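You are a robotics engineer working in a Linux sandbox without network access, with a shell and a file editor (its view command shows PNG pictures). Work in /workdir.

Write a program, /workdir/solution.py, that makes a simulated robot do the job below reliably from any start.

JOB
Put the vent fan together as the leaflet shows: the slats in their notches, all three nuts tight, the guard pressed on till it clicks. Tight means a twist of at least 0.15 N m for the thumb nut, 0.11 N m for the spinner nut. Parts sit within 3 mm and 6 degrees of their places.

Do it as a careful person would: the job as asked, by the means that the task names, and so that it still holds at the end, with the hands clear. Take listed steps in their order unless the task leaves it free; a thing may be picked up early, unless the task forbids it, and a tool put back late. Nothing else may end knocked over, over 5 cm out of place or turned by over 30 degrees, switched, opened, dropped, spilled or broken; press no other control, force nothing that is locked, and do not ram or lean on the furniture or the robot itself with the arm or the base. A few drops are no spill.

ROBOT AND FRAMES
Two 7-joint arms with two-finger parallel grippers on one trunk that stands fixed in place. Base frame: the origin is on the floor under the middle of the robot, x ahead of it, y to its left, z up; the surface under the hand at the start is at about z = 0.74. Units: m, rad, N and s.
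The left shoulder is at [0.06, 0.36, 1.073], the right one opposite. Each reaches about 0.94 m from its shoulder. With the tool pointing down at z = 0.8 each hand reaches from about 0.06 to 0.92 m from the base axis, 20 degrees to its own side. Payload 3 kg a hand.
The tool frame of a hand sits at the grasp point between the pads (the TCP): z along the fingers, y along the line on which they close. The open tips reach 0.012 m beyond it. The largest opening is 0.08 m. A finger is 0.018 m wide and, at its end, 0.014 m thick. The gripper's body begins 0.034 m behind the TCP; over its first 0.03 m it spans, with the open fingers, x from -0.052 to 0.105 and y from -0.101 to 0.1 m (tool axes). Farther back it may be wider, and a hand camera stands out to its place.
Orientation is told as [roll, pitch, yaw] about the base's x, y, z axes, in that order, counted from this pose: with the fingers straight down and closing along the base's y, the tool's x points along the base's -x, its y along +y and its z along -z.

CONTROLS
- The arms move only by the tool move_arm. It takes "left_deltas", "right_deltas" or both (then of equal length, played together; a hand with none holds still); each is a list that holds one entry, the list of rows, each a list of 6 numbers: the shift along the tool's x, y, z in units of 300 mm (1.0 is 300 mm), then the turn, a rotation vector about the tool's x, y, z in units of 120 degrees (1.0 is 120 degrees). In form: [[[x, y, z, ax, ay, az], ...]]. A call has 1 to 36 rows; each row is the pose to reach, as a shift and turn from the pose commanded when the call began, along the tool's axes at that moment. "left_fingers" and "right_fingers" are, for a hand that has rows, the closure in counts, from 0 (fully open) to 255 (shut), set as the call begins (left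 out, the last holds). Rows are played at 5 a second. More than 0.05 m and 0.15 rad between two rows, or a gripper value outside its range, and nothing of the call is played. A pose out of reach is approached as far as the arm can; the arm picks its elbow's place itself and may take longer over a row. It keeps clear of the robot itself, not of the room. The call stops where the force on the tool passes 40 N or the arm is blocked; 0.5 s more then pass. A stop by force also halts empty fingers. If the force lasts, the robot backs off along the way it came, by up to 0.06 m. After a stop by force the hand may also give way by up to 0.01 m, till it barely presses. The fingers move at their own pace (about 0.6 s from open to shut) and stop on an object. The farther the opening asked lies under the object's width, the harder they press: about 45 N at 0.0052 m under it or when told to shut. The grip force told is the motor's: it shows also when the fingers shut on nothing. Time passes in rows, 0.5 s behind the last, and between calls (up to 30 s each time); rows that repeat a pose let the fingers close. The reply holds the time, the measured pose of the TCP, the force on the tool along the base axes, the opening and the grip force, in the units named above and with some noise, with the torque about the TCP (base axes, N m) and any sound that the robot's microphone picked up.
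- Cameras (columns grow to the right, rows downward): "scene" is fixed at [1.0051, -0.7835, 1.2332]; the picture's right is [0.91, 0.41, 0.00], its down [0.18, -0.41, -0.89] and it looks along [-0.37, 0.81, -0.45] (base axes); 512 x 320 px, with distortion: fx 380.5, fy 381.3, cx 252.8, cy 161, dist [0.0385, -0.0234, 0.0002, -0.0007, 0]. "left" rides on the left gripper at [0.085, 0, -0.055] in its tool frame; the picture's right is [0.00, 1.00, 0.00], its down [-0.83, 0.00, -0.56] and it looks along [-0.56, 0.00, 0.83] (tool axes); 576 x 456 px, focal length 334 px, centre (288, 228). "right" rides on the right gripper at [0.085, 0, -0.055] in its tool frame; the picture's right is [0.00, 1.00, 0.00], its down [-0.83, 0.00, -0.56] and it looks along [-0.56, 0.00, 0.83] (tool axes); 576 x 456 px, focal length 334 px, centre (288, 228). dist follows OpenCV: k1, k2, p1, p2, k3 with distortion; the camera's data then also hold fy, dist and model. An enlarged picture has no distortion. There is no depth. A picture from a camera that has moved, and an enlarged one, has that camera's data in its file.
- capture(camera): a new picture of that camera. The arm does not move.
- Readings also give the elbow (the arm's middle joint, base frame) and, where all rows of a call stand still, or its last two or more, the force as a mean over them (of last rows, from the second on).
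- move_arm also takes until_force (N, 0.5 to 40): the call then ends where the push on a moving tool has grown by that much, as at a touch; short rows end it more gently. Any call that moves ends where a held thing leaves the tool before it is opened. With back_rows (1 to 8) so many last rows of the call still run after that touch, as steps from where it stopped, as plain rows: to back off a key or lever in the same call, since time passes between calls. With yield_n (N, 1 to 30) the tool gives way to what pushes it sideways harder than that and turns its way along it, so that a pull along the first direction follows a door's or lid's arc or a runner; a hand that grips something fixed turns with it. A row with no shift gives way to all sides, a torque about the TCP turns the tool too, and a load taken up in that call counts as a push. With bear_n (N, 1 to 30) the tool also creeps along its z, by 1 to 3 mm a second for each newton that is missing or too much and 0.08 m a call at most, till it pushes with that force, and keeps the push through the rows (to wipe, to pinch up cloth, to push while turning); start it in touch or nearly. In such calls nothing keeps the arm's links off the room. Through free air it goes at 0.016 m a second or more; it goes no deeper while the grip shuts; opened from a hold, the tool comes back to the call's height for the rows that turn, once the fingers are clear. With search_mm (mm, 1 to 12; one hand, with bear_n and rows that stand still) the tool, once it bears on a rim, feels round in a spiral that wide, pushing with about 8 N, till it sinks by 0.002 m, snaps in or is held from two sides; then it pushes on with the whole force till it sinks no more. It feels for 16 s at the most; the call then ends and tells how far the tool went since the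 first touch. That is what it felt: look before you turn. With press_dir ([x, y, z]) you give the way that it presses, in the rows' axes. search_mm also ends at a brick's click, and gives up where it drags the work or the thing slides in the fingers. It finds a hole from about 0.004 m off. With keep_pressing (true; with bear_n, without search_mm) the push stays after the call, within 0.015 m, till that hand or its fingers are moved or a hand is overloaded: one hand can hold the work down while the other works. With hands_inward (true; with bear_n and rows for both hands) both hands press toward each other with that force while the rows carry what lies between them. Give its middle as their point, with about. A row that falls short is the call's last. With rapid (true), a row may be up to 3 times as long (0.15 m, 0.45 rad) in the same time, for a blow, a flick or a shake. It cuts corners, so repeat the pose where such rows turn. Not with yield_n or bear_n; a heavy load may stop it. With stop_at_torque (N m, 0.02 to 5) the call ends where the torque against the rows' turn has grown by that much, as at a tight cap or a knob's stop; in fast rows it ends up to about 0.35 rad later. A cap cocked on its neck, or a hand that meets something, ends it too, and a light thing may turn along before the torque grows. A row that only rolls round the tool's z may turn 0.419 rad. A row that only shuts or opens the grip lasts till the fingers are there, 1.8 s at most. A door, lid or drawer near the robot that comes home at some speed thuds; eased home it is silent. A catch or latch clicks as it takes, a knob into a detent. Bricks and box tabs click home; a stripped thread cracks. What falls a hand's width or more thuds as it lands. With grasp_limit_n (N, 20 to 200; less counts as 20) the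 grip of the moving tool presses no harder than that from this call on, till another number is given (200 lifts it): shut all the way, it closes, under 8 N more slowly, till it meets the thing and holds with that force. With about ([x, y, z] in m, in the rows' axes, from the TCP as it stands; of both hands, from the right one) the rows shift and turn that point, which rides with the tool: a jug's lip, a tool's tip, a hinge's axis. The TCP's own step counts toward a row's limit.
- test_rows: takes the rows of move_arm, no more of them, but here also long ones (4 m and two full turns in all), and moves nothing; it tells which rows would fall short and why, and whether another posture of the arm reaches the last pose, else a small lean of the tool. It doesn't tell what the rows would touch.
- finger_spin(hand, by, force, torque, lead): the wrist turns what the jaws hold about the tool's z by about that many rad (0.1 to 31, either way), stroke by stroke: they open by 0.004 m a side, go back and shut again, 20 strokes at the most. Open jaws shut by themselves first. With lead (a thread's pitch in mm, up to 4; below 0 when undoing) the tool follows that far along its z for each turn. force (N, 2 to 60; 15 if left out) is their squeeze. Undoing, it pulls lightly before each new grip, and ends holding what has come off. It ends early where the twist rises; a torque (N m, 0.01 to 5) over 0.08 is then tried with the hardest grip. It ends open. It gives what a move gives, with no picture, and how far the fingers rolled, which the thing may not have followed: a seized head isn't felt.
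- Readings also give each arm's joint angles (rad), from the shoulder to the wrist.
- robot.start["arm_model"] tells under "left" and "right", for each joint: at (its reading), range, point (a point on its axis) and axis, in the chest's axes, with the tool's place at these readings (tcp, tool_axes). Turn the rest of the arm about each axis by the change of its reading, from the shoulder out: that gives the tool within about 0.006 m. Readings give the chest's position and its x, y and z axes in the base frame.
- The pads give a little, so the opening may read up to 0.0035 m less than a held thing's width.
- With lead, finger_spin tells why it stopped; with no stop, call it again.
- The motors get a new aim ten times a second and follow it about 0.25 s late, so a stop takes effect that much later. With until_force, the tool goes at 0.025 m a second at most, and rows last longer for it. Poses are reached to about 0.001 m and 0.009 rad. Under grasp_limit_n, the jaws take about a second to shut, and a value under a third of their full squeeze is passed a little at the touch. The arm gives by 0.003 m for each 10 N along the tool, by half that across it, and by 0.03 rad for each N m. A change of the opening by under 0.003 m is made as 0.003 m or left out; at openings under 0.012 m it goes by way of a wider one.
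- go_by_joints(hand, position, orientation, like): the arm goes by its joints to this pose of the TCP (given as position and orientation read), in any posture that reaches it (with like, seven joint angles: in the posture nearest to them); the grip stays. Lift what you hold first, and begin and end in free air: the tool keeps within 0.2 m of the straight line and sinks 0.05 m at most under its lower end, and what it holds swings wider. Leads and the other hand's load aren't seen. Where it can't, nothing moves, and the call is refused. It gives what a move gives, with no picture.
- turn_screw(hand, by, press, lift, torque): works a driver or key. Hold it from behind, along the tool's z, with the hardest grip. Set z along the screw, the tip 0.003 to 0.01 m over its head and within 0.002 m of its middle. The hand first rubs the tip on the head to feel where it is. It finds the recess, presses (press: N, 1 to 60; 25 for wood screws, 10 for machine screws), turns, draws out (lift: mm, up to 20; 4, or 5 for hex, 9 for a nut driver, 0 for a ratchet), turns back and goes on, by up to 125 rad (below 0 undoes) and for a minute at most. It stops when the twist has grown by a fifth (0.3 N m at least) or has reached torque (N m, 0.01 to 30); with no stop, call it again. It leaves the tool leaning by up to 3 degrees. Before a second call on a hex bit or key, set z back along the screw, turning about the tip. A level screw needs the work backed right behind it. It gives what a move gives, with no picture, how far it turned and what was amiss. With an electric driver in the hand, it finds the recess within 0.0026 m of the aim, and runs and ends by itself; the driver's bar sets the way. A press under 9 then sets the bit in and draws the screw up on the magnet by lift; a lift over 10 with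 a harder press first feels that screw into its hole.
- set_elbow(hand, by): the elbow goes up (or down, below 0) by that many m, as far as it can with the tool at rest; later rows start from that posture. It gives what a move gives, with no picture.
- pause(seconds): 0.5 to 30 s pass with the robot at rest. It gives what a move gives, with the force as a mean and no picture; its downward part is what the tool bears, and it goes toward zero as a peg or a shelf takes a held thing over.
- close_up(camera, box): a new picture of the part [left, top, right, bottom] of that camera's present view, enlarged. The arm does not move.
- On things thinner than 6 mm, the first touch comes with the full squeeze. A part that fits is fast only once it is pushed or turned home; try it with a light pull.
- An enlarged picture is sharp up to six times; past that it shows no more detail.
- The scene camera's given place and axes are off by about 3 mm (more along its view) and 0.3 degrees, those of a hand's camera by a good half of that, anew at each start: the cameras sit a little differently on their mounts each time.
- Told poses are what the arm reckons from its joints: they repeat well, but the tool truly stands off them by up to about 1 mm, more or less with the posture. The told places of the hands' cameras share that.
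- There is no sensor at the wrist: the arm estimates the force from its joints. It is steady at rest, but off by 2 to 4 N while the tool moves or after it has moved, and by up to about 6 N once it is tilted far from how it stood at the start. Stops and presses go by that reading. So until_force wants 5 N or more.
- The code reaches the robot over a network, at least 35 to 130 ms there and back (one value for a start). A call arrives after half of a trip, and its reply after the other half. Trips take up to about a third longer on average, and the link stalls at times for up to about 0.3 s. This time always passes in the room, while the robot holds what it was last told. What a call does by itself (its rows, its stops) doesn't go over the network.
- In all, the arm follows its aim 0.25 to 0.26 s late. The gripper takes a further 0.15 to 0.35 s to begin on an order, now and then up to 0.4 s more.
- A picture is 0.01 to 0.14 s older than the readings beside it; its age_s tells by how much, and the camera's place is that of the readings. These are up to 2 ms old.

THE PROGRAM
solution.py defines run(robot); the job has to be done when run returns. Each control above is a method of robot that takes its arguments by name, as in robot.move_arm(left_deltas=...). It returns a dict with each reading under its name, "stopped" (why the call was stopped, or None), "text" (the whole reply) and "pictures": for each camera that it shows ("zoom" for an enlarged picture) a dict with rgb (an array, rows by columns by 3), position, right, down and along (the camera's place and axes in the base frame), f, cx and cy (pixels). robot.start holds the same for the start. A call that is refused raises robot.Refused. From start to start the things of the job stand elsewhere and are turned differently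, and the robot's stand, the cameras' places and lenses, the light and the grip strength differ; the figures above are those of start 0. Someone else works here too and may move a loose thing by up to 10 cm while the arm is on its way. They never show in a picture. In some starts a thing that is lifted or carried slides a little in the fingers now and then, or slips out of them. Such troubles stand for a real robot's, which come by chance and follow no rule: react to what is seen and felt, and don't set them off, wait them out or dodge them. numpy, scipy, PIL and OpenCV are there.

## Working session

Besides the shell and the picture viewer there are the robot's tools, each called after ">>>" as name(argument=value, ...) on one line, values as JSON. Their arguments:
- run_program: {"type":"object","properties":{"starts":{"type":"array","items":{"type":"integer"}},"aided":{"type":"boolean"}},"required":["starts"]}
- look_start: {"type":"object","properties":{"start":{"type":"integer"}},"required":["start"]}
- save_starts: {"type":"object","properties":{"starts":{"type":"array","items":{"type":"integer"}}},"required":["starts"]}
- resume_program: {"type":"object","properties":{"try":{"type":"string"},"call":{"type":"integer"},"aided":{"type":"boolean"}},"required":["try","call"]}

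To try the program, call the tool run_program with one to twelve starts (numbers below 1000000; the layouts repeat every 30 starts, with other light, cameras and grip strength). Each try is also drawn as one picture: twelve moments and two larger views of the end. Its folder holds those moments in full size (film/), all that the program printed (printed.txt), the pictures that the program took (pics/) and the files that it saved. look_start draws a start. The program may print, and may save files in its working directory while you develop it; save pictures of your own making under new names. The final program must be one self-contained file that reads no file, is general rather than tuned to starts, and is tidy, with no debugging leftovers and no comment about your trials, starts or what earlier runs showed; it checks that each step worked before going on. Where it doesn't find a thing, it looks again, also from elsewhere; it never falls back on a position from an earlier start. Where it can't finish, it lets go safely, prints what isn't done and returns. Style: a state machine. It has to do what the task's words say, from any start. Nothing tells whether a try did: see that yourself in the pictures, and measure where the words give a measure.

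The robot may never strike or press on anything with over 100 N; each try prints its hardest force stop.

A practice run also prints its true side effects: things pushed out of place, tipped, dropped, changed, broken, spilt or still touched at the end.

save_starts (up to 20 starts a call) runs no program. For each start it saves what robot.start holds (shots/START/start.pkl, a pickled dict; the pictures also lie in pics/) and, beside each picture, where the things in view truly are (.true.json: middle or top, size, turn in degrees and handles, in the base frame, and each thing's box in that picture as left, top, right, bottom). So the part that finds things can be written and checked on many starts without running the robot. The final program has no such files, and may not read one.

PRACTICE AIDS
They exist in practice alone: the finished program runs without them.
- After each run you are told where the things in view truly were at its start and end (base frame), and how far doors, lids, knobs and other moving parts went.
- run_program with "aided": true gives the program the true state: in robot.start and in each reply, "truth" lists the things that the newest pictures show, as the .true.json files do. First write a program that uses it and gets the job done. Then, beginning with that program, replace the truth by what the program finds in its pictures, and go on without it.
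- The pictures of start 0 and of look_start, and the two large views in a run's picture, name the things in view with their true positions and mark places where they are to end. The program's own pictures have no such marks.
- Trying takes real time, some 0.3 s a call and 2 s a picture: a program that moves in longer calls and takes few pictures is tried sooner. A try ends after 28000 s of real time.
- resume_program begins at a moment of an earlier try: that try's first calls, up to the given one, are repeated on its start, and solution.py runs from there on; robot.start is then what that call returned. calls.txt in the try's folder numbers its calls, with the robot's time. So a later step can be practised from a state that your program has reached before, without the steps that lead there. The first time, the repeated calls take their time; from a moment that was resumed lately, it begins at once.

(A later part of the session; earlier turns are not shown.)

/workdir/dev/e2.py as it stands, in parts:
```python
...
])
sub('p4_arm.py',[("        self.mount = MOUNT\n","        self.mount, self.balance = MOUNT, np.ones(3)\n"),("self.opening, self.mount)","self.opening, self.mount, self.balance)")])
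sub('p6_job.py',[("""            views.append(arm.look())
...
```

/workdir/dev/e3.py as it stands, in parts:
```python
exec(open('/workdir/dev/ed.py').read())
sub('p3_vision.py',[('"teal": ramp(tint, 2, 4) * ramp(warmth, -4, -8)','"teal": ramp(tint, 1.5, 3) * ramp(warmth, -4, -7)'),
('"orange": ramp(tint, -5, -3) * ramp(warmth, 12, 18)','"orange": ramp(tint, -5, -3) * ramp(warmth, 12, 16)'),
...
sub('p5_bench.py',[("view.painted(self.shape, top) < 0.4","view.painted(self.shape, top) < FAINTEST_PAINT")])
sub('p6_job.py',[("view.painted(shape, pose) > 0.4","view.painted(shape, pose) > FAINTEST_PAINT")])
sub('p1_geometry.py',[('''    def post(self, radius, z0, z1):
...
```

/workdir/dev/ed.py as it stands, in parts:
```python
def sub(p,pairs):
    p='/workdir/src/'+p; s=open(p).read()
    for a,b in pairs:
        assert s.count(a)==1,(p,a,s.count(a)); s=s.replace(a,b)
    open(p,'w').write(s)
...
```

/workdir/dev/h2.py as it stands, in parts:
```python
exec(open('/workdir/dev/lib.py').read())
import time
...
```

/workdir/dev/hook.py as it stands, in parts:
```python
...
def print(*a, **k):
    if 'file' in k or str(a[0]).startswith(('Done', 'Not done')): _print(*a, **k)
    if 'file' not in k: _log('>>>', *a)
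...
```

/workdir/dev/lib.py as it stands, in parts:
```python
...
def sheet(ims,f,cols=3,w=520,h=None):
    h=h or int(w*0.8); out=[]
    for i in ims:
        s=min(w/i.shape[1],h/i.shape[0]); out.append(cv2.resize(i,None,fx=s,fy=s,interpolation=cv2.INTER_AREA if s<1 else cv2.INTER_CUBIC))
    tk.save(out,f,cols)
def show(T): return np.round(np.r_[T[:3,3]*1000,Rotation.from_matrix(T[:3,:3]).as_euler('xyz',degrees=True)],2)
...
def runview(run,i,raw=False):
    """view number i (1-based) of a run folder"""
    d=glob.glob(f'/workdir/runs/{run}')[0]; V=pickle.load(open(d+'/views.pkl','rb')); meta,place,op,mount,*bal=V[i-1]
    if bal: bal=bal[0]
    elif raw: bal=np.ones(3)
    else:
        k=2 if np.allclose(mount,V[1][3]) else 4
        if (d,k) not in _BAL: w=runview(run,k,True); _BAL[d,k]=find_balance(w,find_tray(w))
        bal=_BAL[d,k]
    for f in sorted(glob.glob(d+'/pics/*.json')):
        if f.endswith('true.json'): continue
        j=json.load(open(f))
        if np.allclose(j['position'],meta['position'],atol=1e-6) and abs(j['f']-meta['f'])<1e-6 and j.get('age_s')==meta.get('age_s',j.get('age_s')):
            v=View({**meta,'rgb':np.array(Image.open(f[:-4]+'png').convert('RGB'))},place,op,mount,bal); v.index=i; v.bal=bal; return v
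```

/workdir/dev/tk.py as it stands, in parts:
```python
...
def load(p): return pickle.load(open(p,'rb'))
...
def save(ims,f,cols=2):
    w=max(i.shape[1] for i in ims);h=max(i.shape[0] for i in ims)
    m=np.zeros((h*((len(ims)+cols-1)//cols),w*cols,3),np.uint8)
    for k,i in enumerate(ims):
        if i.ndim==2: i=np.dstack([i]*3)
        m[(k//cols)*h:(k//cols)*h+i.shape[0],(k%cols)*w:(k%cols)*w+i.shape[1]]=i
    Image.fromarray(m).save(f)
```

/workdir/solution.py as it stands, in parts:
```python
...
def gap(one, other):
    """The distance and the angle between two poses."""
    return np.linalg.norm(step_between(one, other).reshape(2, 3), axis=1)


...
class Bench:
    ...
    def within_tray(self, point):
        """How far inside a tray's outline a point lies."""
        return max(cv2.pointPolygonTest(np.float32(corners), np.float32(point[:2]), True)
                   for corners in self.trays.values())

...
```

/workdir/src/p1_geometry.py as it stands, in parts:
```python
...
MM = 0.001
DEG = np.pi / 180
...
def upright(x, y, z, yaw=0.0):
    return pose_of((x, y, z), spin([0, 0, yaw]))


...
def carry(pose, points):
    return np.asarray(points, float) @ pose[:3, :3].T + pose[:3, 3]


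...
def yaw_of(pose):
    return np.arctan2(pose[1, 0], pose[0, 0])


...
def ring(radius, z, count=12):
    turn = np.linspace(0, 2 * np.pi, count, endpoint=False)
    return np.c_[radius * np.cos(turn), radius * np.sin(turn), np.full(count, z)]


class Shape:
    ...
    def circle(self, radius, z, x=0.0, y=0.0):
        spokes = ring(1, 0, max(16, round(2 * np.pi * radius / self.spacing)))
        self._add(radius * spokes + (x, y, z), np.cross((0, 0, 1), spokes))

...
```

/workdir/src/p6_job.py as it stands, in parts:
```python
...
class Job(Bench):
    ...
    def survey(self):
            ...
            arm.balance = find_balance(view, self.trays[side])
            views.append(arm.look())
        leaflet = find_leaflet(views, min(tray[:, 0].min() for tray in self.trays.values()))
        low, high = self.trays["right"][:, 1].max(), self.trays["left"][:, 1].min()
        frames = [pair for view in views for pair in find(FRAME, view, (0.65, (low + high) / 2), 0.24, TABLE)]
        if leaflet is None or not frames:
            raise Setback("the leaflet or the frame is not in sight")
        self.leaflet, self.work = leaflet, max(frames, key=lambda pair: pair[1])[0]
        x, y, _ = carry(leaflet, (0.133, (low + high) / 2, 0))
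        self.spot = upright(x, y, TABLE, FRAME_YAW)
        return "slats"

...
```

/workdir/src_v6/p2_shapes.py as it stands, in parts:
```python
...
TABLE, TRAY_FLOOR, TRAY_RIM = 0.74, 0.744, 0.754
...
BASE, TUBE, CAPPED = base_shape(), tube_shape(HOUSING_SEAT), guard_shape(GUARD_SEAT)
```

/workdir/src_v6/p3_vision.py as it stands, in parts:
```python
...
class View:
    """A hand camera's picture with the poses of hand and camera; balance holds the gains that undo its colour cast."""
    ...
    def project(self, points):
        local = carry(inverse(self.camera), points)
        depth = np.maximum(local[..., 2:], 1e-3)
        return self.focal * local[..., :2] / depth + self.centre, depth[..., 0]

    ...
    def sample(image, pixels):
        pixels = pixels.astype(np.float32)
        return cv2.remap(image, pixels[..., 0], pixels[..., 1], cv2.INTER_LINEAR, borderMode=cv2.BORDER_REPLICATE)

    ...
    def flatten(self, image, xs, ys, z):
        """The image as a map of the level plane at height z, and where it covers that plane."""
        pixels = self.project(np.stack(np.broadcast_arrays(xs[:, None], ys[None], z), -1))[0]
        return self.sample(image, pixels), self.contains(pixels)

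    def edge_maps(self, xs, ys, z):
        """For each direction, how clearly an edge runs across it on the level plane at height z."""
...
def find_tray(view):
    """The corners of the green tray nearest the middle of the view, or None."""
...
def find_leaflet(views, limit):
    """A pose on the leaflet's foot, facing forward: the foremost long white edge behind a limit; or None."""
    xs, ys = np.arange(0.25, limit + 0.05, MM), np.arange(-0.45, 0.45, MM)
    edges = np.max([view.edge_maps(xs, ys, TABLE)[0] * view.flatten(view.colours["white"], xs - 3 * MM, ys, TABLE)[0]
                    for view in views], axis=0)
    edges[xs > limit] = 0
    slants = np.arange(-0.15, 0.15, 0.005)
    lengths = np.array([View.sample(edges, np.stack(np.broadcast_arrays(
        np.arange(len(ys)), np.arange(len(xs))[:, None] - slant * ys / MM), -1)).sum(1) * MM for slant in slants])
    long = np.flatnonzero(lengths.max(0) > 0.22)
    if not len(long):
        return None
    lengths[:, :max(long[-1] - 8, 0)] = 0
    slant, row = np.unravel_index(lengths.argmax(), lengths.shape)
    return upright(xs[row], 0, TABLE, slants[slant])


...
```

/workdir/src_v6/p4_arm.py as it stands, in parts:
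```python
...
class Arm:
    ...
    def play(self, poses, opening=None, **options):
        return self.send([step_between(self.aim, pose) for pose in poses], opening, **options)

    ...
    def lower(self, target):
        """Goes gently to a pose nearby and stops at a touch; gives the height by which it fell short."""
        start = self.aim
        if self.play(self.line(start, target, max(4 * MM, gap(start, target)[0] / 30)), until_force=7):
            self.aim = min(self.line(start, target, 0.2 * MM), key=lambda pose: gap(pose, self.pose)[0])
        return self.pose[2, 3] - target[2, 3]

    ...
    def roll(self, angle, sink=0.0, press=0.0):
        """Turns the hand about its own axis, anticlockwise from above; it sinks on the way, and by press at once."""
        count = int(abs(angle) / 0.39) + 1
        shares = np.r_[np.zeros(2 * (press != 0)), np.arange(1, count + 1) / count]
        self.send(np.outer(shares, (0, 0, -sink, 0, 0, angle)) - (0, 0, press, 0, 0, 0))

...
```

View /workdir/pics/c139.png

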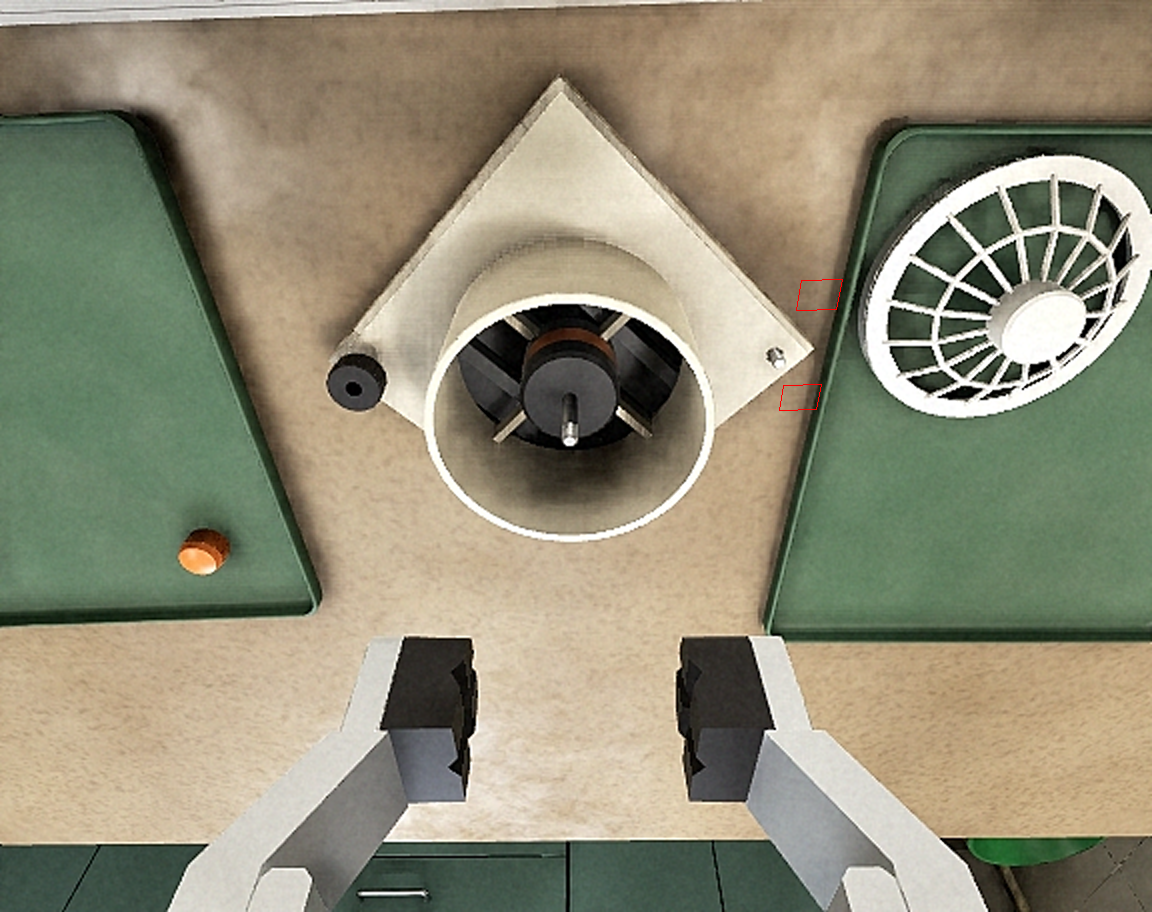

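```bash
cd /workdir && grep -n ">>>" runs/045_start134/log.txt | head; n=$(grep -n "passed\|40 N\|blocked" runs/045_start134/log.txt | head -1 | cut -d: -f1); echo line $n; sed -n "$((n-32)),$((n+14))p" runs/045_start134/log.txt | cut -c1-250; cat runs/045_start134/printed.txt
```

```text
173:>>> slats: the slat has slid in the fingers
1179:>>> Done.
line 942
   fit TUBE v=[69] 541.8 70.5 740.0 -0.0 -0.0 133.7 q=0.99 moved=[-0.7  0.6  0.2]
   fit BASE v=[69] 542.2 69.0 740.0 -0.0 -0.0 133.7 q=0.92 moved=[ 0.4 -1.5  0. ]
   fit WHEEL v=[69] 543.0 70.8 796.0 -0.0 -0.0 133.7 q=0.42 moved=[ 1.2  0.3 -0. ]
#599 move_a L t=823.4 n=10  p=[543.8, 351.9, 1029.7] o=[-0.1, -0.2, 0.0] F=[0.3, -0.3, 0.1] Tz=-0.05 j=[-0.372, -0.154, 0.38] w=1809 op=25.9 g=0.1 
#600 PIC 70 {'camera': 'left'}
   find WHEEL v=70
   find WHEEL v=70
#601 move_a L t=825.8 n=6  p=[517.7, 210.6, 1029.7] o=[0.0, -0.2, 0.0] F=[1.5, 1.1, 0.4] Tz=0.21 j=[-0.3, -0.182, 0.604] w=1813 op=25.9 g=0.0 
#602 PIC 71 {'camera': 'left'}
   find WHEEL v=71 [515.5 421.5 744.0 0.0 -0.0 -0.0 q=1.00]
   find WHEEL v=71 [516.6 424.1 740.0 0.0 -0.0 -0.0 q=1.00]
#603 move_a L t=828.7 n=9 {'left_fingers': 121} p=[514.7, 420.9, 887.7] o=[-0.1, -0.2, 0.0] F=[1.2, 0.8, -0.5] Tz=-0.06 j=[-0.489, 0.072, 0.349] w=1817 op=41.9 g=0.1 
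#604 PIC 72 {'camera': 'left'}
   fit WHEEL v=[72] 515.0 421.5 744.0 0.0 0.0 0.0 q=0.95 moved=[-0.6  0.  -0. ]
#605 move_a L t=834.4 n=25 {'until_force': 7} p=[514.4, 421.6, 788.0] o=[0.0, -0.2, 0.0] F=[0.3, 0.7, 1.1] Tz=0.2 j=[-0.431, 0.365, 0.241] w=1824 op=41.9 g=0.0 
#606 PIC 73 {'camera': 'left'}
   fit WHEEL v=[73] 514.1 421.9 745.2 0.0 -0.0 -0.0 q=0.85 moved=[-0.9  0.3  1.2]
   fit WHEEL v=[72, 73] 514.5 421.6 744.9 0.0 -0.0 -0.0 q=0.88 moved=[-0.4  0.1  0.9]
#607 move_a L t=835.5 n=2  p=[514.3, 421.7, 789.1] o=[0.0, -0.2, 0.0] F=[-0.4, 0.5, 1.0] Tz=0.14 j=[-0.433, 0.361, 0.244] w=1826 op=41.9 g=0.0 
#608 move_a L t=837.1 n=5 {'until_force': 7} p=[514.4, 422.1, 772.1] o=[0.0, -0.2, 0.0] F=[0.5, -0.7, 0.4] Tz=0.04 j=[-0.403, 0.412, 0.208] w=1828 op=41.9 g=0.1 
#609 move_a L t=838.8 n=1 {'left_fingers': 255} p=[514.3, 422.1, 772.2] o=[0.0, -0.2, 0.0] F=[0.4, -0.7, 0.4] Tz=0.03 j=[-0.403, 0.412, 0.206] w=1832 op=30.9 g=30.2 
#610 PIC 74 {'camera': 'left'}
   fit WHEEL v=[74] 514.6 422.1 744.9 -0.0 -0.2 0.0 q=0.86 moved=[0.1 0.  0. ]
#611 move_a L t=843.7 n=21  p=[533.5, 163.7, 865.2] o=[0.0, -0.2, 0.1] F=[0.6, 0.8, -0.2] Tz=-0.14 j=[-0.035, 0.269, 0.412] w=1843 op=30.9 g=29.4 
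#612 move_a L t=845.7 n=7  p=[540.5, 70.6, 865.5] o=[0.0, -0.2, 0.0] F=[0.2, 1.7, -0.3] Tz=-0.13 j=[0.087, 0.391, 0.447] w=1847 op=30.9 g=29.5 
#613 PIC 75 {'camera': 'left'}
   fit WHEEL v=[75] 541.2 70.5 838.1 -0.2 0.6 -0.0 q=0.91 moved=[ 0.4 -0.2 -0.1]
   fit WHEEL v=[75] 540.2 70.3 835.1 0.1 -0.3 -0.0 q=0.18 moved=[-0.7 -0.3 -0.1]
   fit WHEEL v=[75] 539.3 70.4 832.0 -0.1 -0.7 -0.0 q=0.22 moved=[-1.5 -0.2 -0.1]
   fit WHEEL v=[75] 540.5 70.5 829.2 0.1 -1.2 -0.0 q=0.40 moved=[-0.4 -0.1  0.1]
   fit HOUSING v=[75] 541.1 71.0 756.7 -0.0 0.0 133.7 q=0.75 moved=[-0.7  0.5  0.7]
#614 move_a L t=847.1 n=3  p=[540.2, 70.4, 859.9] o=[0.0, -0.2, 0.0] F=[0.5, -0.2, 0.9] Tz=-0.03 j=[0.094, 0.403, 0.44] w=1851 op=30.9 g=30.2 
#615 move_a L t=849.8 n=10 {'until_force': 7} p=[540.2, 71.2, 824.2] o=[0.0, -0.2, 0.0] F=[1.6, 0.4, 0.4] Tz=0.01 j=[0.129, 0.482, 0.394] w=1858 op=30.9 g=29.7 ['stopped in row 10 (left hand): the force on the tool passed its limit at 40 N (the readi
#616 move_a L t=850.6 n=1  p=[540.3, 71.2, 824.2] o=[0.0, -0.2, 0.0] F=[1.5, 0.4, 0.0] Tz=0.01 j=[0.127, 0.482, 0.394] w=1861 op=30.9 g=30.3 
#617 move_a L t=852.1 n=1 {'left_fingers': 134} p=[540.2, 71.1, 824.7] o=[0.0, -0.2, 0.0] F=[1.5, 0.2, 0.5] Tz=-0.07 j=[0.127, 0.48, 0.394] w=1864 op=37.9 g=0.0 
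== wheel
#618 move_a L t=853.9 n=6  p=[490.6, 69.5, 979.9] o=[0.0, -0.3, 0.1] F=[0.7, 0.1, -0.5] Tz=-0.01 j=[0.049, 0.037, 0.546] w=1866 op=37.9 g=0.1 
#619 PIC 76 {'camera': 'left'}
   fit TUBE v=[76] 541.2 70.9 740.1 -0.0 -0.0 133.7 q=0.99 moved=[-1.   1.9  0.1]
   fit BASE v=[76] 541.7 69.6 740.1 -0.0 -0.0 133.7 q=0.95 moved=[ 0.4 -1.3 -0. ]
   fit WHEEL v=[76] 541.2 71.0 796.1 -0.0 -0.0 133.7 q=0.95 moved=[-0.1  0.1  0. ]
== spinner
#620 move_a L t=857.1 n=12  p=[433.2, 421.0, 1028.9] o=[-0.1, -0.2, 0.0] F=[2.1, -0.5, -1.4] Tz=0.13 j=[-0.23, -0.476, 0.068] w=1869 op=37.9 g=0.1 
#621 move_a R t=860.8 n=16  p=[491.8, 70.3, 979.0] o=[-0.1, 0.0, 0.0] F=[-1.3, -1.8, -1.1] Tz=-0.01 j=[0.848, 0.281, -0.07] w=1873 op=31.8 g=0.1 
#622 PIC 77 {'camera': 'right'}
   fit TUBE v=[77] 541.6 71.5 739.4 -0.0 -0.0 133.7 q=0.98 moved=[-0.1  1.9 -0.7]
   fit BASE v=[77] 541.8 70.3 739.4 -0.0 -0.0 133.8 q=0.95 moved=[ 0.2 -1.3 -0. ]
Done.
```

```bash
cd /workdir && grep -n ">>>\|^== " runs/045_start130/log.txt | head -40; grep -n "HOUSING\|HOLES" runs/045_start130/log.txt | cut -c1-160 | head -30
```

```text
1:== survey
44:== slats
49:== slide_frame
58:== slats
99:== slats
140:== slats
181:== slats
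222:== slats
230:== housing
254:>>> housing: the right arm was stopped: stopped in row 4 (right hand): the held thing left the tool; the commanded pose is now the measured one
255:== recover
259:== retrieve
276:== recover
283:== slats
293:== housing
332:== thumb_nut
372:== block
604:== thumb_nut
609:== slide_case
621:== thumb_nut
661:== block
897:== wheel
932:== wheel
938:== spinner
1078:== guard
1159:== finish
1209:>>> Done.
237:   find HOUSING v=39 [684.2 -211.7 744.1 0.0 -0.0 87.1 q=0.96]
238:   find HOUSING v=39 [684.9 -211.7 740.4 -0.0 0.0 87.9 q=0.57]
239:   fit HOLES v=[39] 684.2 -211.7 744.1 0.0 -0.0 87.1 q=0.00 moved=[0. 0. 0.]
240:   fit HOLES v=[39] 684.1 -211.7 744.0 -0.0 -0.0 177.1 q=0.98 moved=[-0.1  0.  -0. ]
243:   fit HOUSING v=[40] 683.9 -211.7 744.3 0.0 -0.0 177.1 q=0.92 moved=[-0.3  0.1  0.2]
246:   fit HOUSING v=[41] 683.7 -211.8 744.5 0.0 -0.0 177.1 q=0.92 moved=[-0.2 -0.1  0.2]
247:   fit HOUSING v=[40, 41] 683.8 -211.8 744.5 0.0 -0.0 177.1 q=0.89 moved=[-0.1 -0.1  0.3]
252:   fit HOUSING v=[42] 684.1 -211.4 744.5 -0.1 0.0 177.1 q=0.83 moved=[0.1 0.4 0. ]
264:   askew HOUSING v=[43, 44] [681.7 -213.6 744.2 -0.0 -0.1 87.4 q=0.96]
267:   fit HOUSING v=[45] 681.2 -214.0 744.4 -0.0 -0.1 87.3 q=0.91 moved=[-0.5 -0.3  0.2]
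270:   fit HOUSING v=[46] 681.1 -214.0 744.9 0.1 0.1 87.3 q=0.95 moved=[-0.1 -0.1  0.5]
271:   fit HOUSING v=[43, 44, 45, 46] 681.2 -213.9 744.7 0.1 0.0 87.3 q=0.90 moved=[-0.   0.1  0.3]
300:   find HOUSING v=49 [684.3 -211.5 744.1 0.0 -0.0 87.6 q=0.95]
301:   find HOUSING v=49 [685.1 -211.4 740.3 -0.0 -0.0 86.7 q=0.56]
302:   fit HOLES v=[49] 684.2 -211.5 744.1 0.0 -0.0 87.6 q=0.98 moved=[-0.1 -0.  -0. ]
303:   fit HOLES v=[49] 684.3 -211.5 744.1 -0.0 -0.0 177.6 q=0.00 moved=[0. 0. 0.]
306:   fit HOUSING v=[50] 684.2 -211.3 744.3 0.0 0.0 87.5 q=0.94 moved=[-0.   0.1  0.2]
309:   fit HOUSING v=[51] 684.4 -211.3 744.8 0.0 0.0 87.5 q=0.93 moved=[0.2 0.  0.5]
310:   fit HOUSING v=[50, 51] 684.3 -211.3 744.8 0.0 0.0 87.5 q=0.94 moved=[ 0.1 -0.   0.5]
315:   fit HOUSING v=[52] 684.1 -211.3 744.8 -0.1 -0.1 87.5 q=0.82 moved=[-0.   0.1 -0. ]
318:   fit HOUSING v=[53] 698.4 57.3 775.1 0.2 0.1 135.3 q=0.89 moved=[ 0.2 -0.2 -0. ]
319:   fit HOUSING v=[53] 697.9 57.4 772.1 0.5 -0.7 135.3 q=0.41 moved=[-0.3 -0.1 -0. ]
320:   fit HOUSING v=[53] 698.4 58.1 769.3 -0.4 -0.2 135.2 q=0.33 moved=[0.2 0.6 0.3]
321:   fit HOUSING v=[53] 697.8 57.9 766.4 0.2 -1.0 135.3 q=0.37 moved=[-0.5  0.4  0.3]
331:   fit HOUSING v=[54] 698.8 58.3 756.0 0.0 0.0 -44.7 q=0.96 moved=[-0.2  0.   0.1]
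927:   fit HOUSING v=[78] 697.1 57.5 756.9 0.0 -0.0 133.6 q=0.77 moved=[-0.5  0.4  1.4]
969:   fit HOUSING v=[85] 696.9 58.1 756.4 0.0 0.0 133.8 q=0.91 moved=[-0.8 -0.2  0.9]
```

```bash
cd /workdir && grep -h -o "passed its limit[^]]*" runs/0[34]*/log.txt | cut -c1-150 | sort | uniq -c | sort -rn | head -20; grep -l "passed its limit" runs/0[34]*/log.txt | wc -l; ls -d runs/0[34]* | wc -l; grep -i -h "force stop\|hardest" runs/04*/printed.txt | sort | uniq -c | head
```

```text
      7 passed its limit at 40 N (the readings are from after the stop); the commanded pose is now the measured one'
      3 passed its limit at 40 N (the readings are from after the stop); the commanded pose is now the measured one
7
68
```

```bash
cd /workdir && python - <<'E'
exec(open('dev/lib.py').read())
ims=[]
for run,i in (('045_start130',40),('045_start130',50),('045_start130',54),('045_start139',52)):
    v=runview(run,i)
    H=upright(0.684,-0.2115,0.744) if i in (40,50) else upright(0.6988,0.058,0.756) if i==54 else upright(0.6926,0.0853,0.756)
    P=v.project(carry(H,np.r_[ring(0.11,0),ring(0.06,0.07)]))[0]
    lo=np.maximum(P.min(0),0).astype(int);hi=P.max(0).astype(int)
    ims.append(v.rgb[lo[1]:hi[1],lo[0]:hi[0]])
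sheet(ims,'pics/h130.png',cols=2,w=620,h=520)
E
```

```text
(no output)
```

View /workdir/pics/h130.png

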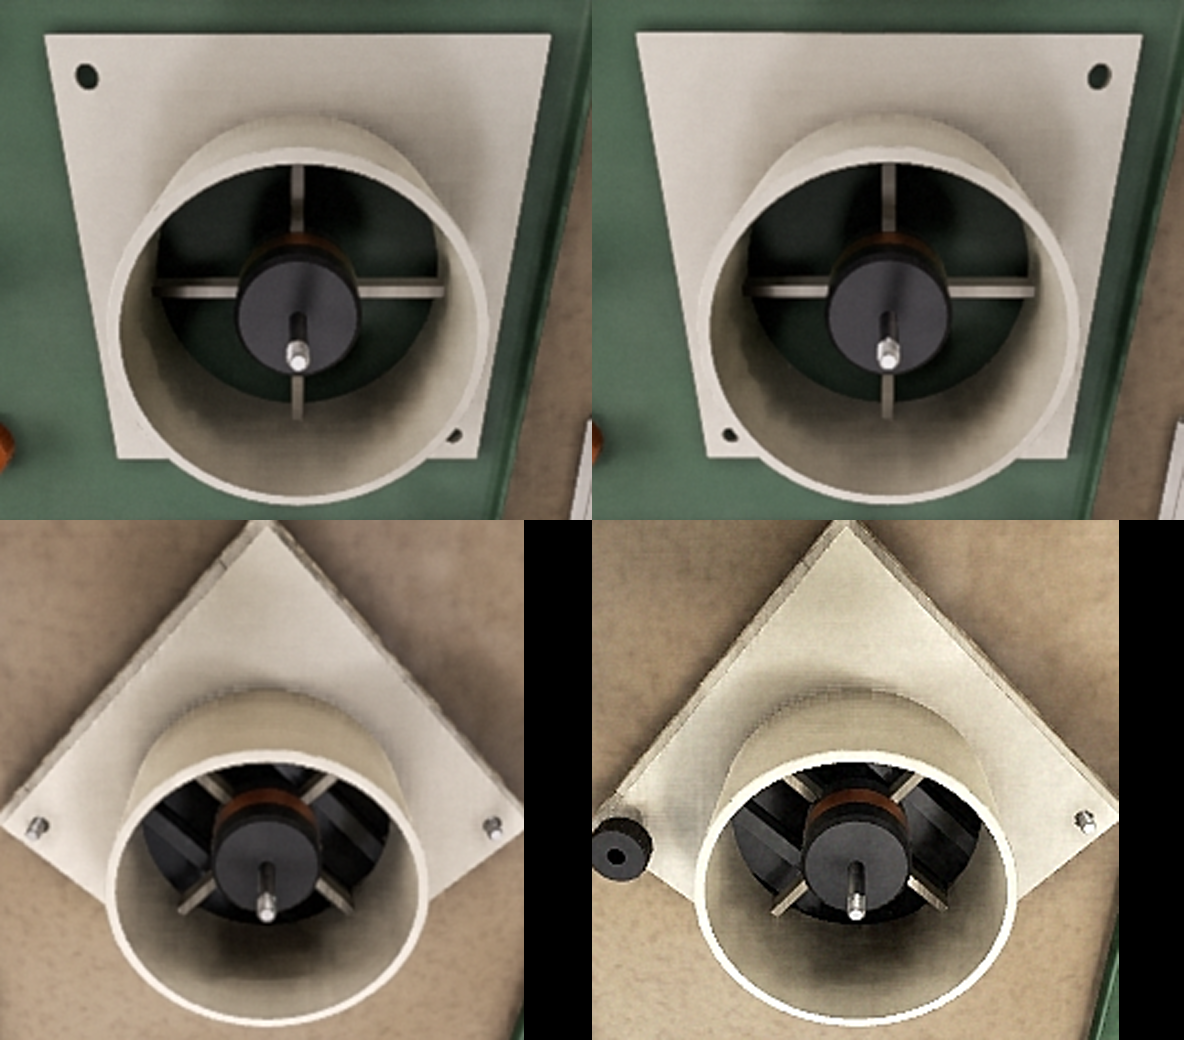

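```bash
cd /workdir && grep -H "passed its limit" runs/0[34]*/log.txt | cut -c1-200; ls pics | head -100 | tr '\n' ' '
```

```text
runs/030_start33/log.txt:#101 move_a L t=159.8 n=4 {'until_force': 7} p=[510.0, 60.3, 768.2] o=[0.0, 0.2, -134.7] F=[0.6, 2.7, -0.2] Tz=0.26 j=[-0.106, 0.686, 0.628] w=144 op=6.8 g=37.1 ['stopped in r
runs/030_start36/log.txt:#586 move_a L t=842.7 n=10 {'until_force': 7} p=[550.9, -88.7, 824.0] o=[0.1, -0.2, 0.2] F=[-0.2, 0.6, -1.4] Tz=0.11 j=[0.536, 0.695, 0.227] w=1132 op=31.0 g=28.9 ['stopped in
runs/031_start60/log.txt:#533 move_a L t=919.4 n=1 {'left_fingers': 255} p=[744.3, 241.9, 763.9] o=[0.1, -0.1, -20.6] F=[-0.6, -0.4, -0.8] Tz=0.1 j=[0.134, 0.878, 0.042] w=815 op=7.1 g=30.1 ['stopped 
runs/031_start60/log.txt:>>> slats: the left arm was stopped: stopped in row 1 (left hand): the force on the tool passed its limit at 40 N (the readings are from after the stop); the commanded pose is
runs/036_start17/log.txt:#614 move_a L t=827.2 n=10 {'until_force': 7} p=[553.0, -79.1, 824.1] o=[0.1, -0.2, -0.1] F=[-0.2, -0.4, 1.3] Tz=-0.09 j=[0.503, 0.686, 0.248] w=1588 op=30.7 g=36.1 ['stopped 
runs/041_start95/log.txt:#176 move_a R t=1174.7 n=3  p=[607.9, 62.4, 830.6] o=[-0.1, -0.2, 90.4] F=[-1.3, -0.9, 5.2] Tz=0.04 j=[0.522, 0.747, 0.157] w=366 op=0.0 g=0.1 ['stopped in row 3 (right hand):
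runs/041_start95/log.txt:<run_path>.Setback: the right arm was stopped: stopped in row 3 (right hand): the force on the tool passed its limit at 40 N (the readings are from after the stop); the comman
runs/043_start124/log.txt:#126 move_a R t=210.8 n=3 {'right_fingers': 90} p=[550.3, -83.6, 821.9] o=[0.1, -0.2, 45.2] F=[-0.8, -0.4, -0.1] Tz=0.14 j=[0.681, 0.457, -0.159] w=305 op=51.5 g=0.1 ['stoppe
runs/043_start124/log.txt:>>> housing: the right arm was stopped: stopped in row 3 (right hand): the force on the tool passed its limit at 40 N (the readings are from after the stop); the commanded po
runs/045_start134/log.txt:#615 move_a L t=849.8 n=10 {'until_force': 7} p=[540.2, 71.2, 824.2] o=[0.0, -0.2, 0.0] F=[1.6, 0.4, 0.4] Tz=0.01 j=[0.129, 0.482, 0.394] w=1858 op=30.9 g=29.7 ['stopped in r
a.png c139.png h1.png h130.png lay.png leafm.png m.png m2.png 
```

```bash
cd /workdir && python - <<'E'
exec(open('dev/lib.py').read())
import re
for d in sorted(glob.glob('runs/045_start*'))+sorted(glob.glob('runs/039_start*'))+sorted(glob.glob('runs/042_start*')):
    run=d.split('/')[1]
    vs=[runview(run,3),runview(run,6)]
    trays={'left':find_tray(runview(run,2)),'right':find_tray(runview(run,5))}
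    leaflet=find_leaflet(vs,min(t[:,0].min() for t in trays.values()))
    low, high = trays["right"][:, 1].max(), trays["left"][:, 1].min()
    old=carry(leaflet,(0.133,(low+high)/2,0))
    wt=lambda p,t: cv2.pointPolygonTest(np.float32(t),np.float32(p[:2]),True)
    line = carry(leaflet, [(0.133, y, 0) for y in np.arange(low, high, MM)])
    new=min(line,key=lambda p:max(wt(p+(0,4*MM,0),t) for t in trays.values()))
    L=open(d+'/log.txt').read().split('\n'); works=[]; last=None
    for l in L:
        m=re.match(r'\s+fit BASE v=\[.*?\] (\S+) (\S+)',l)
        if m: last=np.array([float(m[1]),float(m[2])])
        if l.startswith('== block'): works.append(last-old[:2]*1000)
    print(run,'slant %.1f'%(yaw_of(leaflet)/DEG),'old',np.round(old[:2]*1e3),[round(-wt(old,t)*1e3) for t in trays.values()],'new',np.round(new[:2]*1e3),[round(-wt(new,t)*1e3) for t in trays.values()],'work-spot',[np.round(w).tolist() for w in works[:3]])
E
```

```text
045_start130 slant 2.0 old [697.  57.] [144, 143] new [697.  54.] [147, 140] work-spot [[1.0, 0.0], [-1.0, 0.0]]
045_start131 slant -0.6 old [655.  10.] [145, 139] new [655.   9.] [146, 139] work-spot [[1.0, 0.0], [1.0, -0.0]]
045_start132 slant -0.3 old [699. -26.] [146, 145] new [699. -29.] [149, 141] work-spot [[0.0, -0.0], [-1.0, -1.0]]
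045_start133 slant 0.0 old [694. -37.] [155, 153] new [694. -40.] [158, 150] work-spot [[0.0, 0.0], [0.0, -0.0]]
045_start134 slant -0.3 old [538.  71.] [153, 147] new [538.  70.] [154, 145] work-spot [[1.0, 0.0], [1.0, -0.0]]
045_start135 slant -1.7 old [546.  12.] [147, 140] new [546.  11.] [148, 139] work-spot [[-0.0, -0.0], [-1.0, -0.0]]
045_start136 slant 1.7 old [605. -81.] [133, 137] new [606. -86.] [138, 131] work-spot [[1.0, -1.0], [1.0, -1.0]]
045_start138 slant 1.1 old [656. -44.] [147, 141] new [656. -44.] [148, 140] work-spot [[1.0, -0.0], [-1.0, -0.0]]
045_start139 slant 8.0 old [692.  89.] [124, 163] new [695.  65.] [147, 139] work-spot [[-1.0, -1.0], [1.0, -4.0], [0.0, 0.0]]
045_start141 slant -1.7 old [550. -87.] [146, 132] new [551. -83.] [143, 135] work-spot [[2.0, 0.0], [0.0, -0.0]]
039_start90 slant -1.7 old [604. -26.] [153, 142] new [604. -25.] [152, 143] work-spot [[0.0, -1.0], [0.0, -0.0]]
039_start91 slant 0.0 old [662.  19.] [139, 139] new [662.  15.] [143, 135] work-spot [[2.0, -1.0], [0.0, -0.0]]
039_start92 slant -0.3 old [540.  12.] [146, 128] new [540.  17.] [141, 133] work-spot [[1.0, 0.0], [1.0, 0.0]]
039_start93 slant -0.9 old [544.  20.] [148, 148] new [544.  16.] [152, 144] work-spot [[1.0, 0.0], [-1.0, -0.0]]
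039_start94 slant 0.6 old [548. -85.] [160, 163] new [548. -91.] [166, 158] work-spot [[-0.0, -0.0], [-0.0, 0.0]]
039_start95 slant 0.0 old [604.  64.] [142, 136] new [604.  63.] [143, 135] work-spot [[1.0, 1.0], [-0.0, -0.0]]
039_start96 slant -2.6 old [552. -87.] [146, 137] new [552. -87.] [146, 138] work-spot [[2.0, -2.0], [1.0, -1.0]]
039_start97 slant -0.3 old [540. -37.] [147, 141] new [540. -38.] [148, 140] work-spot [[1.0, 0.0], [0.0, -1.0]]
042_start17 slant 0.0 old [551. -79.] [137, 143] new [551. -85.] [144, 137] work-spot [[-0.0, -1.0], [-0.0, 0.0]]
042_start20 slant 1.7 old [646. -80.] [138, 142] new [647. -86.] [144, 136] work-spot [[2.0, -1.0], [1.0, -0.0]]
042_start94 slant 0.6 old [548. -85.] [160, 163] new [548. -91.] [166, 157] work-spot [[-0.0, 0.0], [-1.0, 0.0]]
042_start95 slant 0.0 old [604.  64.] [142, 136] new [604.  63.] [143, 135] work-spot [[2.0, 1.0], [0.0, -0.0]]
```

```bash
cd /workdir && python - <<'E'
exec(open('dev/lib.py').read())
run='045_start139'
vs=[runview(run,3),runview(run,6)]
trays={'left':find_tray(runview(run,2)),'right':find_tray(runview(run,5))}
limit=min(t[:,0].min() for t in trays.values())
leaflet=find_leaflet(vs,limit); print(show(leaflet),limit)
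ims=[]
for v in vs:
    im=v.rgb.copy()
    P=v.project(carry(leaflet,[(0,y,0) for y in np.arange(-0.4,0.4,0.02)]))[0]
    for q in P: cv2.circle(im,(int(q[0]),int(q[1])),2,(255,0,0),-1)
    ims.append(im)
xs, ys = np.arange(0.25, limit + 0.05, MM), np.arange(-0.45, 0.45, MM)
edges = np.max([view.edge_maps(xs, ys, TABLE)[0] * view.flatten(view.colours["white"], xs - 3 * MM, ys, TABLE)[0] for view in vs], axis=0)
e=np.uint8(edges*255)[...,None].repeat(3,2)
top=np.hstack(ims[::-1]); e=cv2.resize(e,(top.shape[1],int(e.shape[0]*top.shape[1]/e.shape[1])))
Image.fromarray(np.vstack([top,e])).save('pics/l139.png')
E
```

```text
[570.     0.   740.     0.     0.     8.02] 0.58441920876503
```

View /workdir/pics/l139.png

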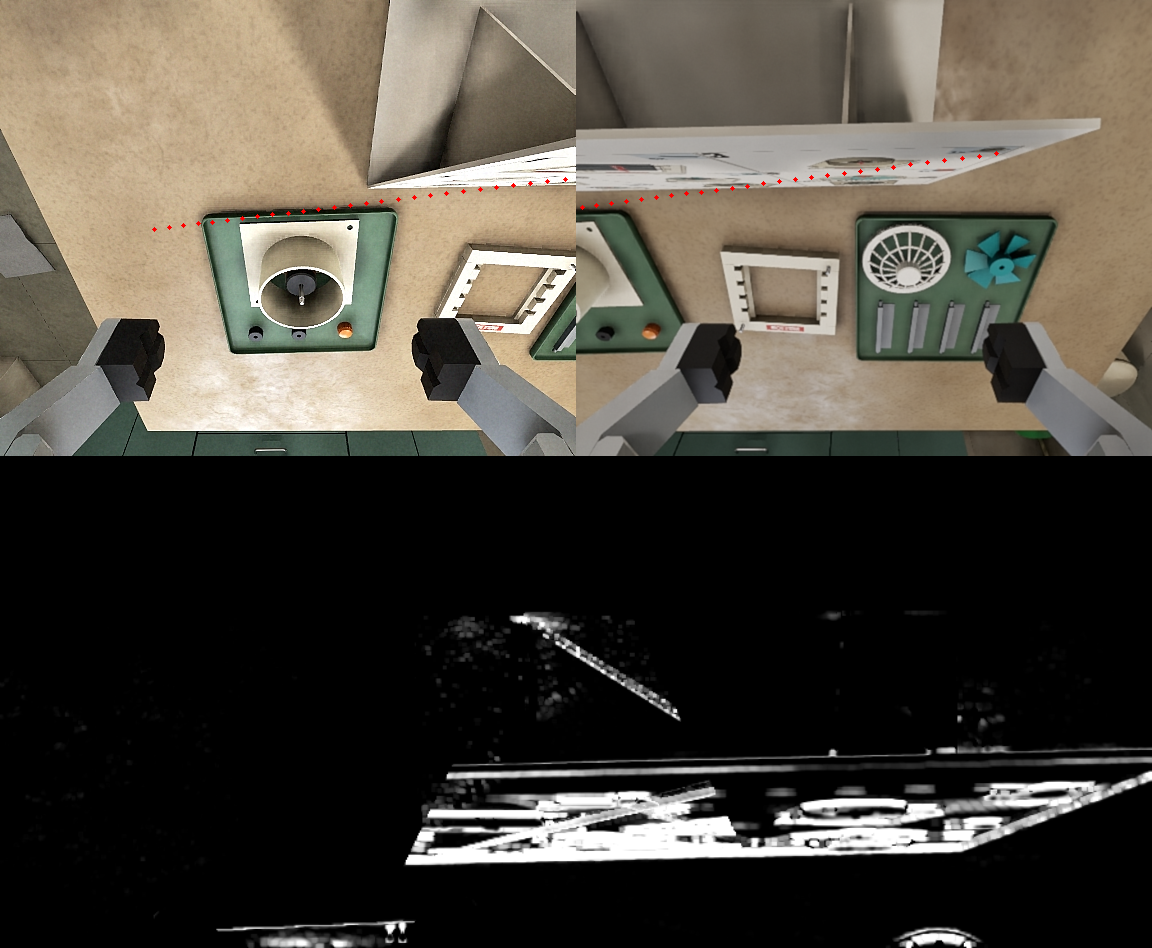

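```bash
cd /workdir && cat > dev/leaf.py <<'E'
exec(open('/workdir/dev/lib.py').read())
def new_leaflet(views, limit):
    xs, ys = np.arange(0.25, limit + 0.05, MM), np.arange(-0.45, 0.45, MM)
    edges = np.max([view.edge_maps(xs, ys, TABLE)[0] * view.flatten(view.colours["white"], xs - 3 * MM, ys, TABLE)[0]
                    for view in views], axis=0)
    edges[xs > limit] = 0
    edges *= 1 - np.max([np.roll(edges, -ahead, axis=0) for ahead in range(6, 16)], axis=0)
    slants = np.arange(-0.15, 0.15, 0.005)
    lengths = np.array([View.sample(edges, np.stack(np.broadcast_arrays(
        np.arange(len(ys)), np.arange(len(xs))[:, None] - slant * ys / MM), -1)).sum(1) * MM for slant in slants])
    long = np.flatnonzero(lengths.max(0) > 0.22)
    if not len(long):
        return None,lengths.max(),0
    full=lengths.copy()
    lengths[:, :max(long[-1] - 8, 0)] = 0
    slant, row = np.unravel_index(lengths.argmax(), lengths.shape)
    other=full[:,row+12:].max() if row+12<full.shape[1] else 0
    return upright(xs[row], 0, TABLE, slants[slant]), lengths.max(), other
rows=[]
for d in sorted(glob.glob('/workdir/runs/0*_start*')):
    run=d.split('/')[-1]
    try:
        V=pickle.load(open(d+'/views.pkl','rb'))
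        if len(V)<8 or len(V[0])<5 or int(run[:3])<24: continue
        vs=[runview(run,3),runview(run,6)]
        if abs(vs[0].hand[2,3]-1.05)>0.01 or abs(vs[1].hand[1,3]+0.22)>0.01 or abs(vs[0].hand[1,3]-0.22)>0.01: continue
        trays={'left':find_tray(runview(run,2)),'right':find_tray(runview(run,5))}
        limit=min(t[:,0].min() for t in trays.values())
    except Exception as e: continue
    a=find_leaflet(vs,limit); b,L,o=new_leaflet(vs,limit)
    f=lambda p:'None' if p is None else '%.0f %5.1f'%(p[0,3]*1e3,yaw_of(p)/DEG)
    rows.append((int(run.split('start')[1])%30,run,f(a),f(b),round(float(L),2),round(float(o),2),round(limit*1e3)))
for r in sorted(rows): print(*r,sep=' | ')
E
python dev/leaf.py
```

```text
0 | 031_start60 | 472  -2.0 | 473  -1.4 | 0.4 | 0.15 | 487
0 | 039_start90 | 472  -1.7 | 472  -1.7 | 0.42 | 0.1 | 486
0 | 043_start120 | 472  -1.1 | 472  -1.1 | 0.42 | 0.1 | 486
1 | 031_start61 | 530   0.0 | 530   0.0 | 0.42 | 0.09 | 538
1 | 038_start61 | 529   0.0 | 530   0.0 | 0.42 | 0.08 | 538
1 | 039_start91 | 529   0.0 | 529   0.0 | 0.42 | 0.09 | 538
1 | 043_start121 | 527  -0.6 | 529  -0.9 | 0.39 | 0.12 | 538
2 | 039_start92 | 407  -0.3 | 407  -0.3 | 0.42 | 0.08 | 436
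2 | 043_start122 | 407  -0.3 | 408   0.0 | 0.42 | 0.09 | 436
3 | 031_start63 | 412   0.0 | 412   0.0 | 0.41 | 0.12 | 433
3 | 039_start93 | 411  -0.9 | 412  -0.9 | 0.43 | 0.11 | 434
3 | 043_start123 | 415   0.0 | 415   0.0 | 0.42 | 0.09 | 435
4 | 031_start64 | 414   0.9 | 415   1.1 | 0.4 | 0.12 | 436
4 | 039_start94 | 414   0.6 | 414   0.6 | 0.42 | 0.12 | 434
4 | 042_start94 | 414   0.6 | 414   0.6 | 0.42 | 0.12 | 435
4 | 043_start124 | 416   0.6 | 416   0.6 | 0.42 | 0.11 | 435
5 | 031_start65 | 472  -0.9 | 472  -0.9 | 0.4 | 0.13 | 490
5 | 037_start35 | 473   0.0 | 472  -0.9 | 0.38 | 0.15 | 490
5 | 039_start95 | 471   0.0 | 471   0.0 | 0.37 | 0.13 | 490
5 | 042_start95 | 471   0.0 | 471   0.0 | 0.37 | 0.13 | 490
5 | 043_start125 | 472  -0.9 | 472  -0.9 | 0.39 | 0.12 | 488
6 | 031_start66 | 420  -2.6 | 419  -2.3 | 0.42 | 0.16 | 439
6 | 033_start66 | 421  -2.6 | 419  -1.7 | 0.43 | 0.16 | 440
6 | 034_start66 | 421  -2.6 | 419  -1.7 | 0.43 | 0.16 | 439
6 | 035_start66 | 421  -2.6 | 419  -1.7 | 0.43 | 0.16 | 440
6 | 039_start96 | 423  -2.6 | 420  -2.0 | 0.42 | 0.16 | 440
6 | 044_start126 | 421  -2.3 | 418  -1.4 | 0.41 | 0.16 | 441
7 | 031_start67 | 408  -0.3 | 408  -0.3 | 0.42 | 0.12 | 434
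7 | 039_start97 | 407  -0.3 | 407   0.0 | 0.42 | 0.09 | 433
7 | 044_start127 | 404   0.0 | 407   0.0 | 0.4 | 0.12 | 433
8 | 031_start68 | 520  -0.6 | 520  -0.6 | 0.4 | 0.11 | 539
8 | 044_start128 | 520  -0.9 | 520  -0.9 | 0.43 | 0.1 | 540
9 | 044_start129 | 464  -0.9 | 465  -0.9 | 0.4 | 0.18 | 489
10 | 045_start130 | 566   2.0 | 566   2.0 | 0.42 | 0.1 | 583
11 | 036_start71 | 521  -0.3 | 521  -0.3 | 0.42 | 0.09 | 536
11 | 045_start131 | 522  -0.6 | 523  -0.3 | 0.42 | 0.08 | 539
12 | 045_start132 | 566  -0.3 | 566   0.3 | 0.43 | 0.11 | 594
13 | 045_start133 | 561   0.0 | 561   0.0 | 0.42 | 0.09 | 579
14 | 045_start134 | 405  -0.3 | 406   0.0 | 0.38 | 0.18 | 434
15 | 036_start15 | 412  -1.7 | 412  -1.7 | 0.41 | 0.13 | 440
15 | 045_start135 | 413  -1.7 | 413  -1.7 | 0.41 | 0.14 | 441
16 | 036_start16 | 471   1.4 | 471   1.4 | 0.42 | 0.12 | 498
16 | 045_start136 | 470   1.7 | 470   1.7 | 0.42 | 0.13 | 497
17 | 036_start17 | 418   0.0 | 418   0.0 | 0.4 | 0.13 | 440
17 | 042_start17 | 418   0.0 | 418   0.0 | 0.39 | 0.13 | 440
18 | 036_start18 | 524   1.1 | 525   1.1 | 0.42 | 0.11 | 542
18 | 045_start138 | 522   1.1 | 524   0.9 | 0.41 | 0.12 | 541
19 | 036_start19 | 571   4.9 | 564   1.1 | 0.43 | 0.11 | 586
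19 | 045_start139 | 570   8.0 | 564   1.1 | 0.43 | 0.12 | 584
20 | 036_start20 | 511   1.7 | 512   1.4 | 0.42 | 0.09 | 538
20 | 042_start20 | 511   1.7 | 512   1.7 | 0.42 | 0.09 | 540
21 | 036_start21 | 420  -2.0 | 421  -1.4 | 0.4 | 0.11 | 441
21 | 045_start141 | 420  -1.7 | 421  -1.1 | 0.4 | 0.11 | 440
```

```bash
cd /workdir && python - <<'E'
exec(open('dev/ed.py').read())
sub('p3_vision.py',[('''    """A pose on the leaflet's foot, facing forward: the foremost long white edge behind a limit; or None."""''',
'''    """A pose on the leaflet's foot, facing forward, or None.

    The foot is the foremost long white edge behind a limit that has bare table before it.
    """'''),
('''    edges[xs > limit] = 0
''','''    edges[xs > limit] = 0
    edges *= 1 - np.max([np.roll(edges, -ahead, axis=0) for ahead in range(6, 16)], axis=0)
'''),
('lengths.max(0) > 0.22','lengths.max(0) > 0.27')])
sub('p6_job.py',[('''        x, y, _ = carry(leaflet, (0.133, (low + high) / 2, 0))
''','''        # Between the trays, with a little more room on the left for the fingers that hold the frame.
        line = carry(leaflet, [(0.133, y, 0) for y in np.arange(low, high, MM)])
        x, y, _ = min(line, key=lambda point: self.within_tray(point + (0, 4 * MM, 0)))
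''')])
sub('p4_arm.py',[('''        """Goes gently to a pose nearby and stops at a touch; gives the height by which it fell short."""
        start = self.aim
        if self.play(self.line(start, target, max(4 * MM, gap(start, target)[0] / 30)), until_force=7):
''','''        """Goes to a pose nearby, slowly at the end, and stops at a touch; gives the height by which it fell short."""
        start, near = self.aim, self.line(target, self.aim, 6 * MM)[0]
        way = self.line(start, near, max(4 * MM, gap(start, near)[0] / 30)) + self.line(near, target, 1.5 * MM)
        if self.play(way, until_force=7):
''')])
E
./build.sh dev; awk 'length>120' solution.py | head -3 | cut -c1-60; diff -r src src_v6
```

```text
1649 solution.py
def _sh(T): return ' '.join(f'{x:.1f}' for x in np.r_[T[:3, 
                _SEEN[t['name']].add(key); _log('      TRUTH
            extra = [l[:200] for l in r['text'].split('\n') 
diff -r src/p3_vision.py src_v6/p3_vision.py
265,268c265
<     """A pose on the leaflet's foot, facing forward, or None.
< 
<     The foot is the foremost long white edge behind a limit that has bare table before it.
<     """
---
>     """A pose on the leaflet's foot, facing forward: the foremost long white edge behind a limit; or None."""
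273d269
<     edges *= 1 - np.max([np.roll(edges, -ahead, axis=0) for ahead in range(6, 16)], axis=0)
277c273
<     long = np.flatnonzero(lengths.max(0) > 0.27)
---
>     long = np.flatnonzero(lengths.max(0) > 0.22)
diff -r src/p4_arm.py src_v6/p4_arm.py
114,117c114,116
<         """Goes to a pose nearby, slowly at the end, and stops at a touch; gives the height by which it fell short."""
<         start, near = self.aim, self.line(target, self.aim, 6 * MM)[0]
<         way = self.line(start, near, max(4 * MM, gap(start, near)[0] / 30)) + self.line(near, target, 1.5 * MM)
<         if self.play(way, until_force=7):
---
>         """Goes gently to a pose nearby and stops at a touch; gives the height by which it fell short."""
>         start = self.aim
>         if self.play(self.line(start, target, max(4 * MM, gap(start, target)[0] / 30)), until_force=7):
diff -r src/p6_job.py src_v6/p6_job.py
62,64c62
<         # Between the trays, with a little more room on the left for the fingers that hold the frame.
<         line = carry(leaflet, [(0.133, y, 0) for y in np.arange(low, high, MM)])
<         x, y, _ = min(line, key=lambda point: self.within_tray(point + (0, 4 * MM, 0)))
---
>         x, y, _ = carry(leaflet, (0.133, (low + high) / 2, 0))
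```

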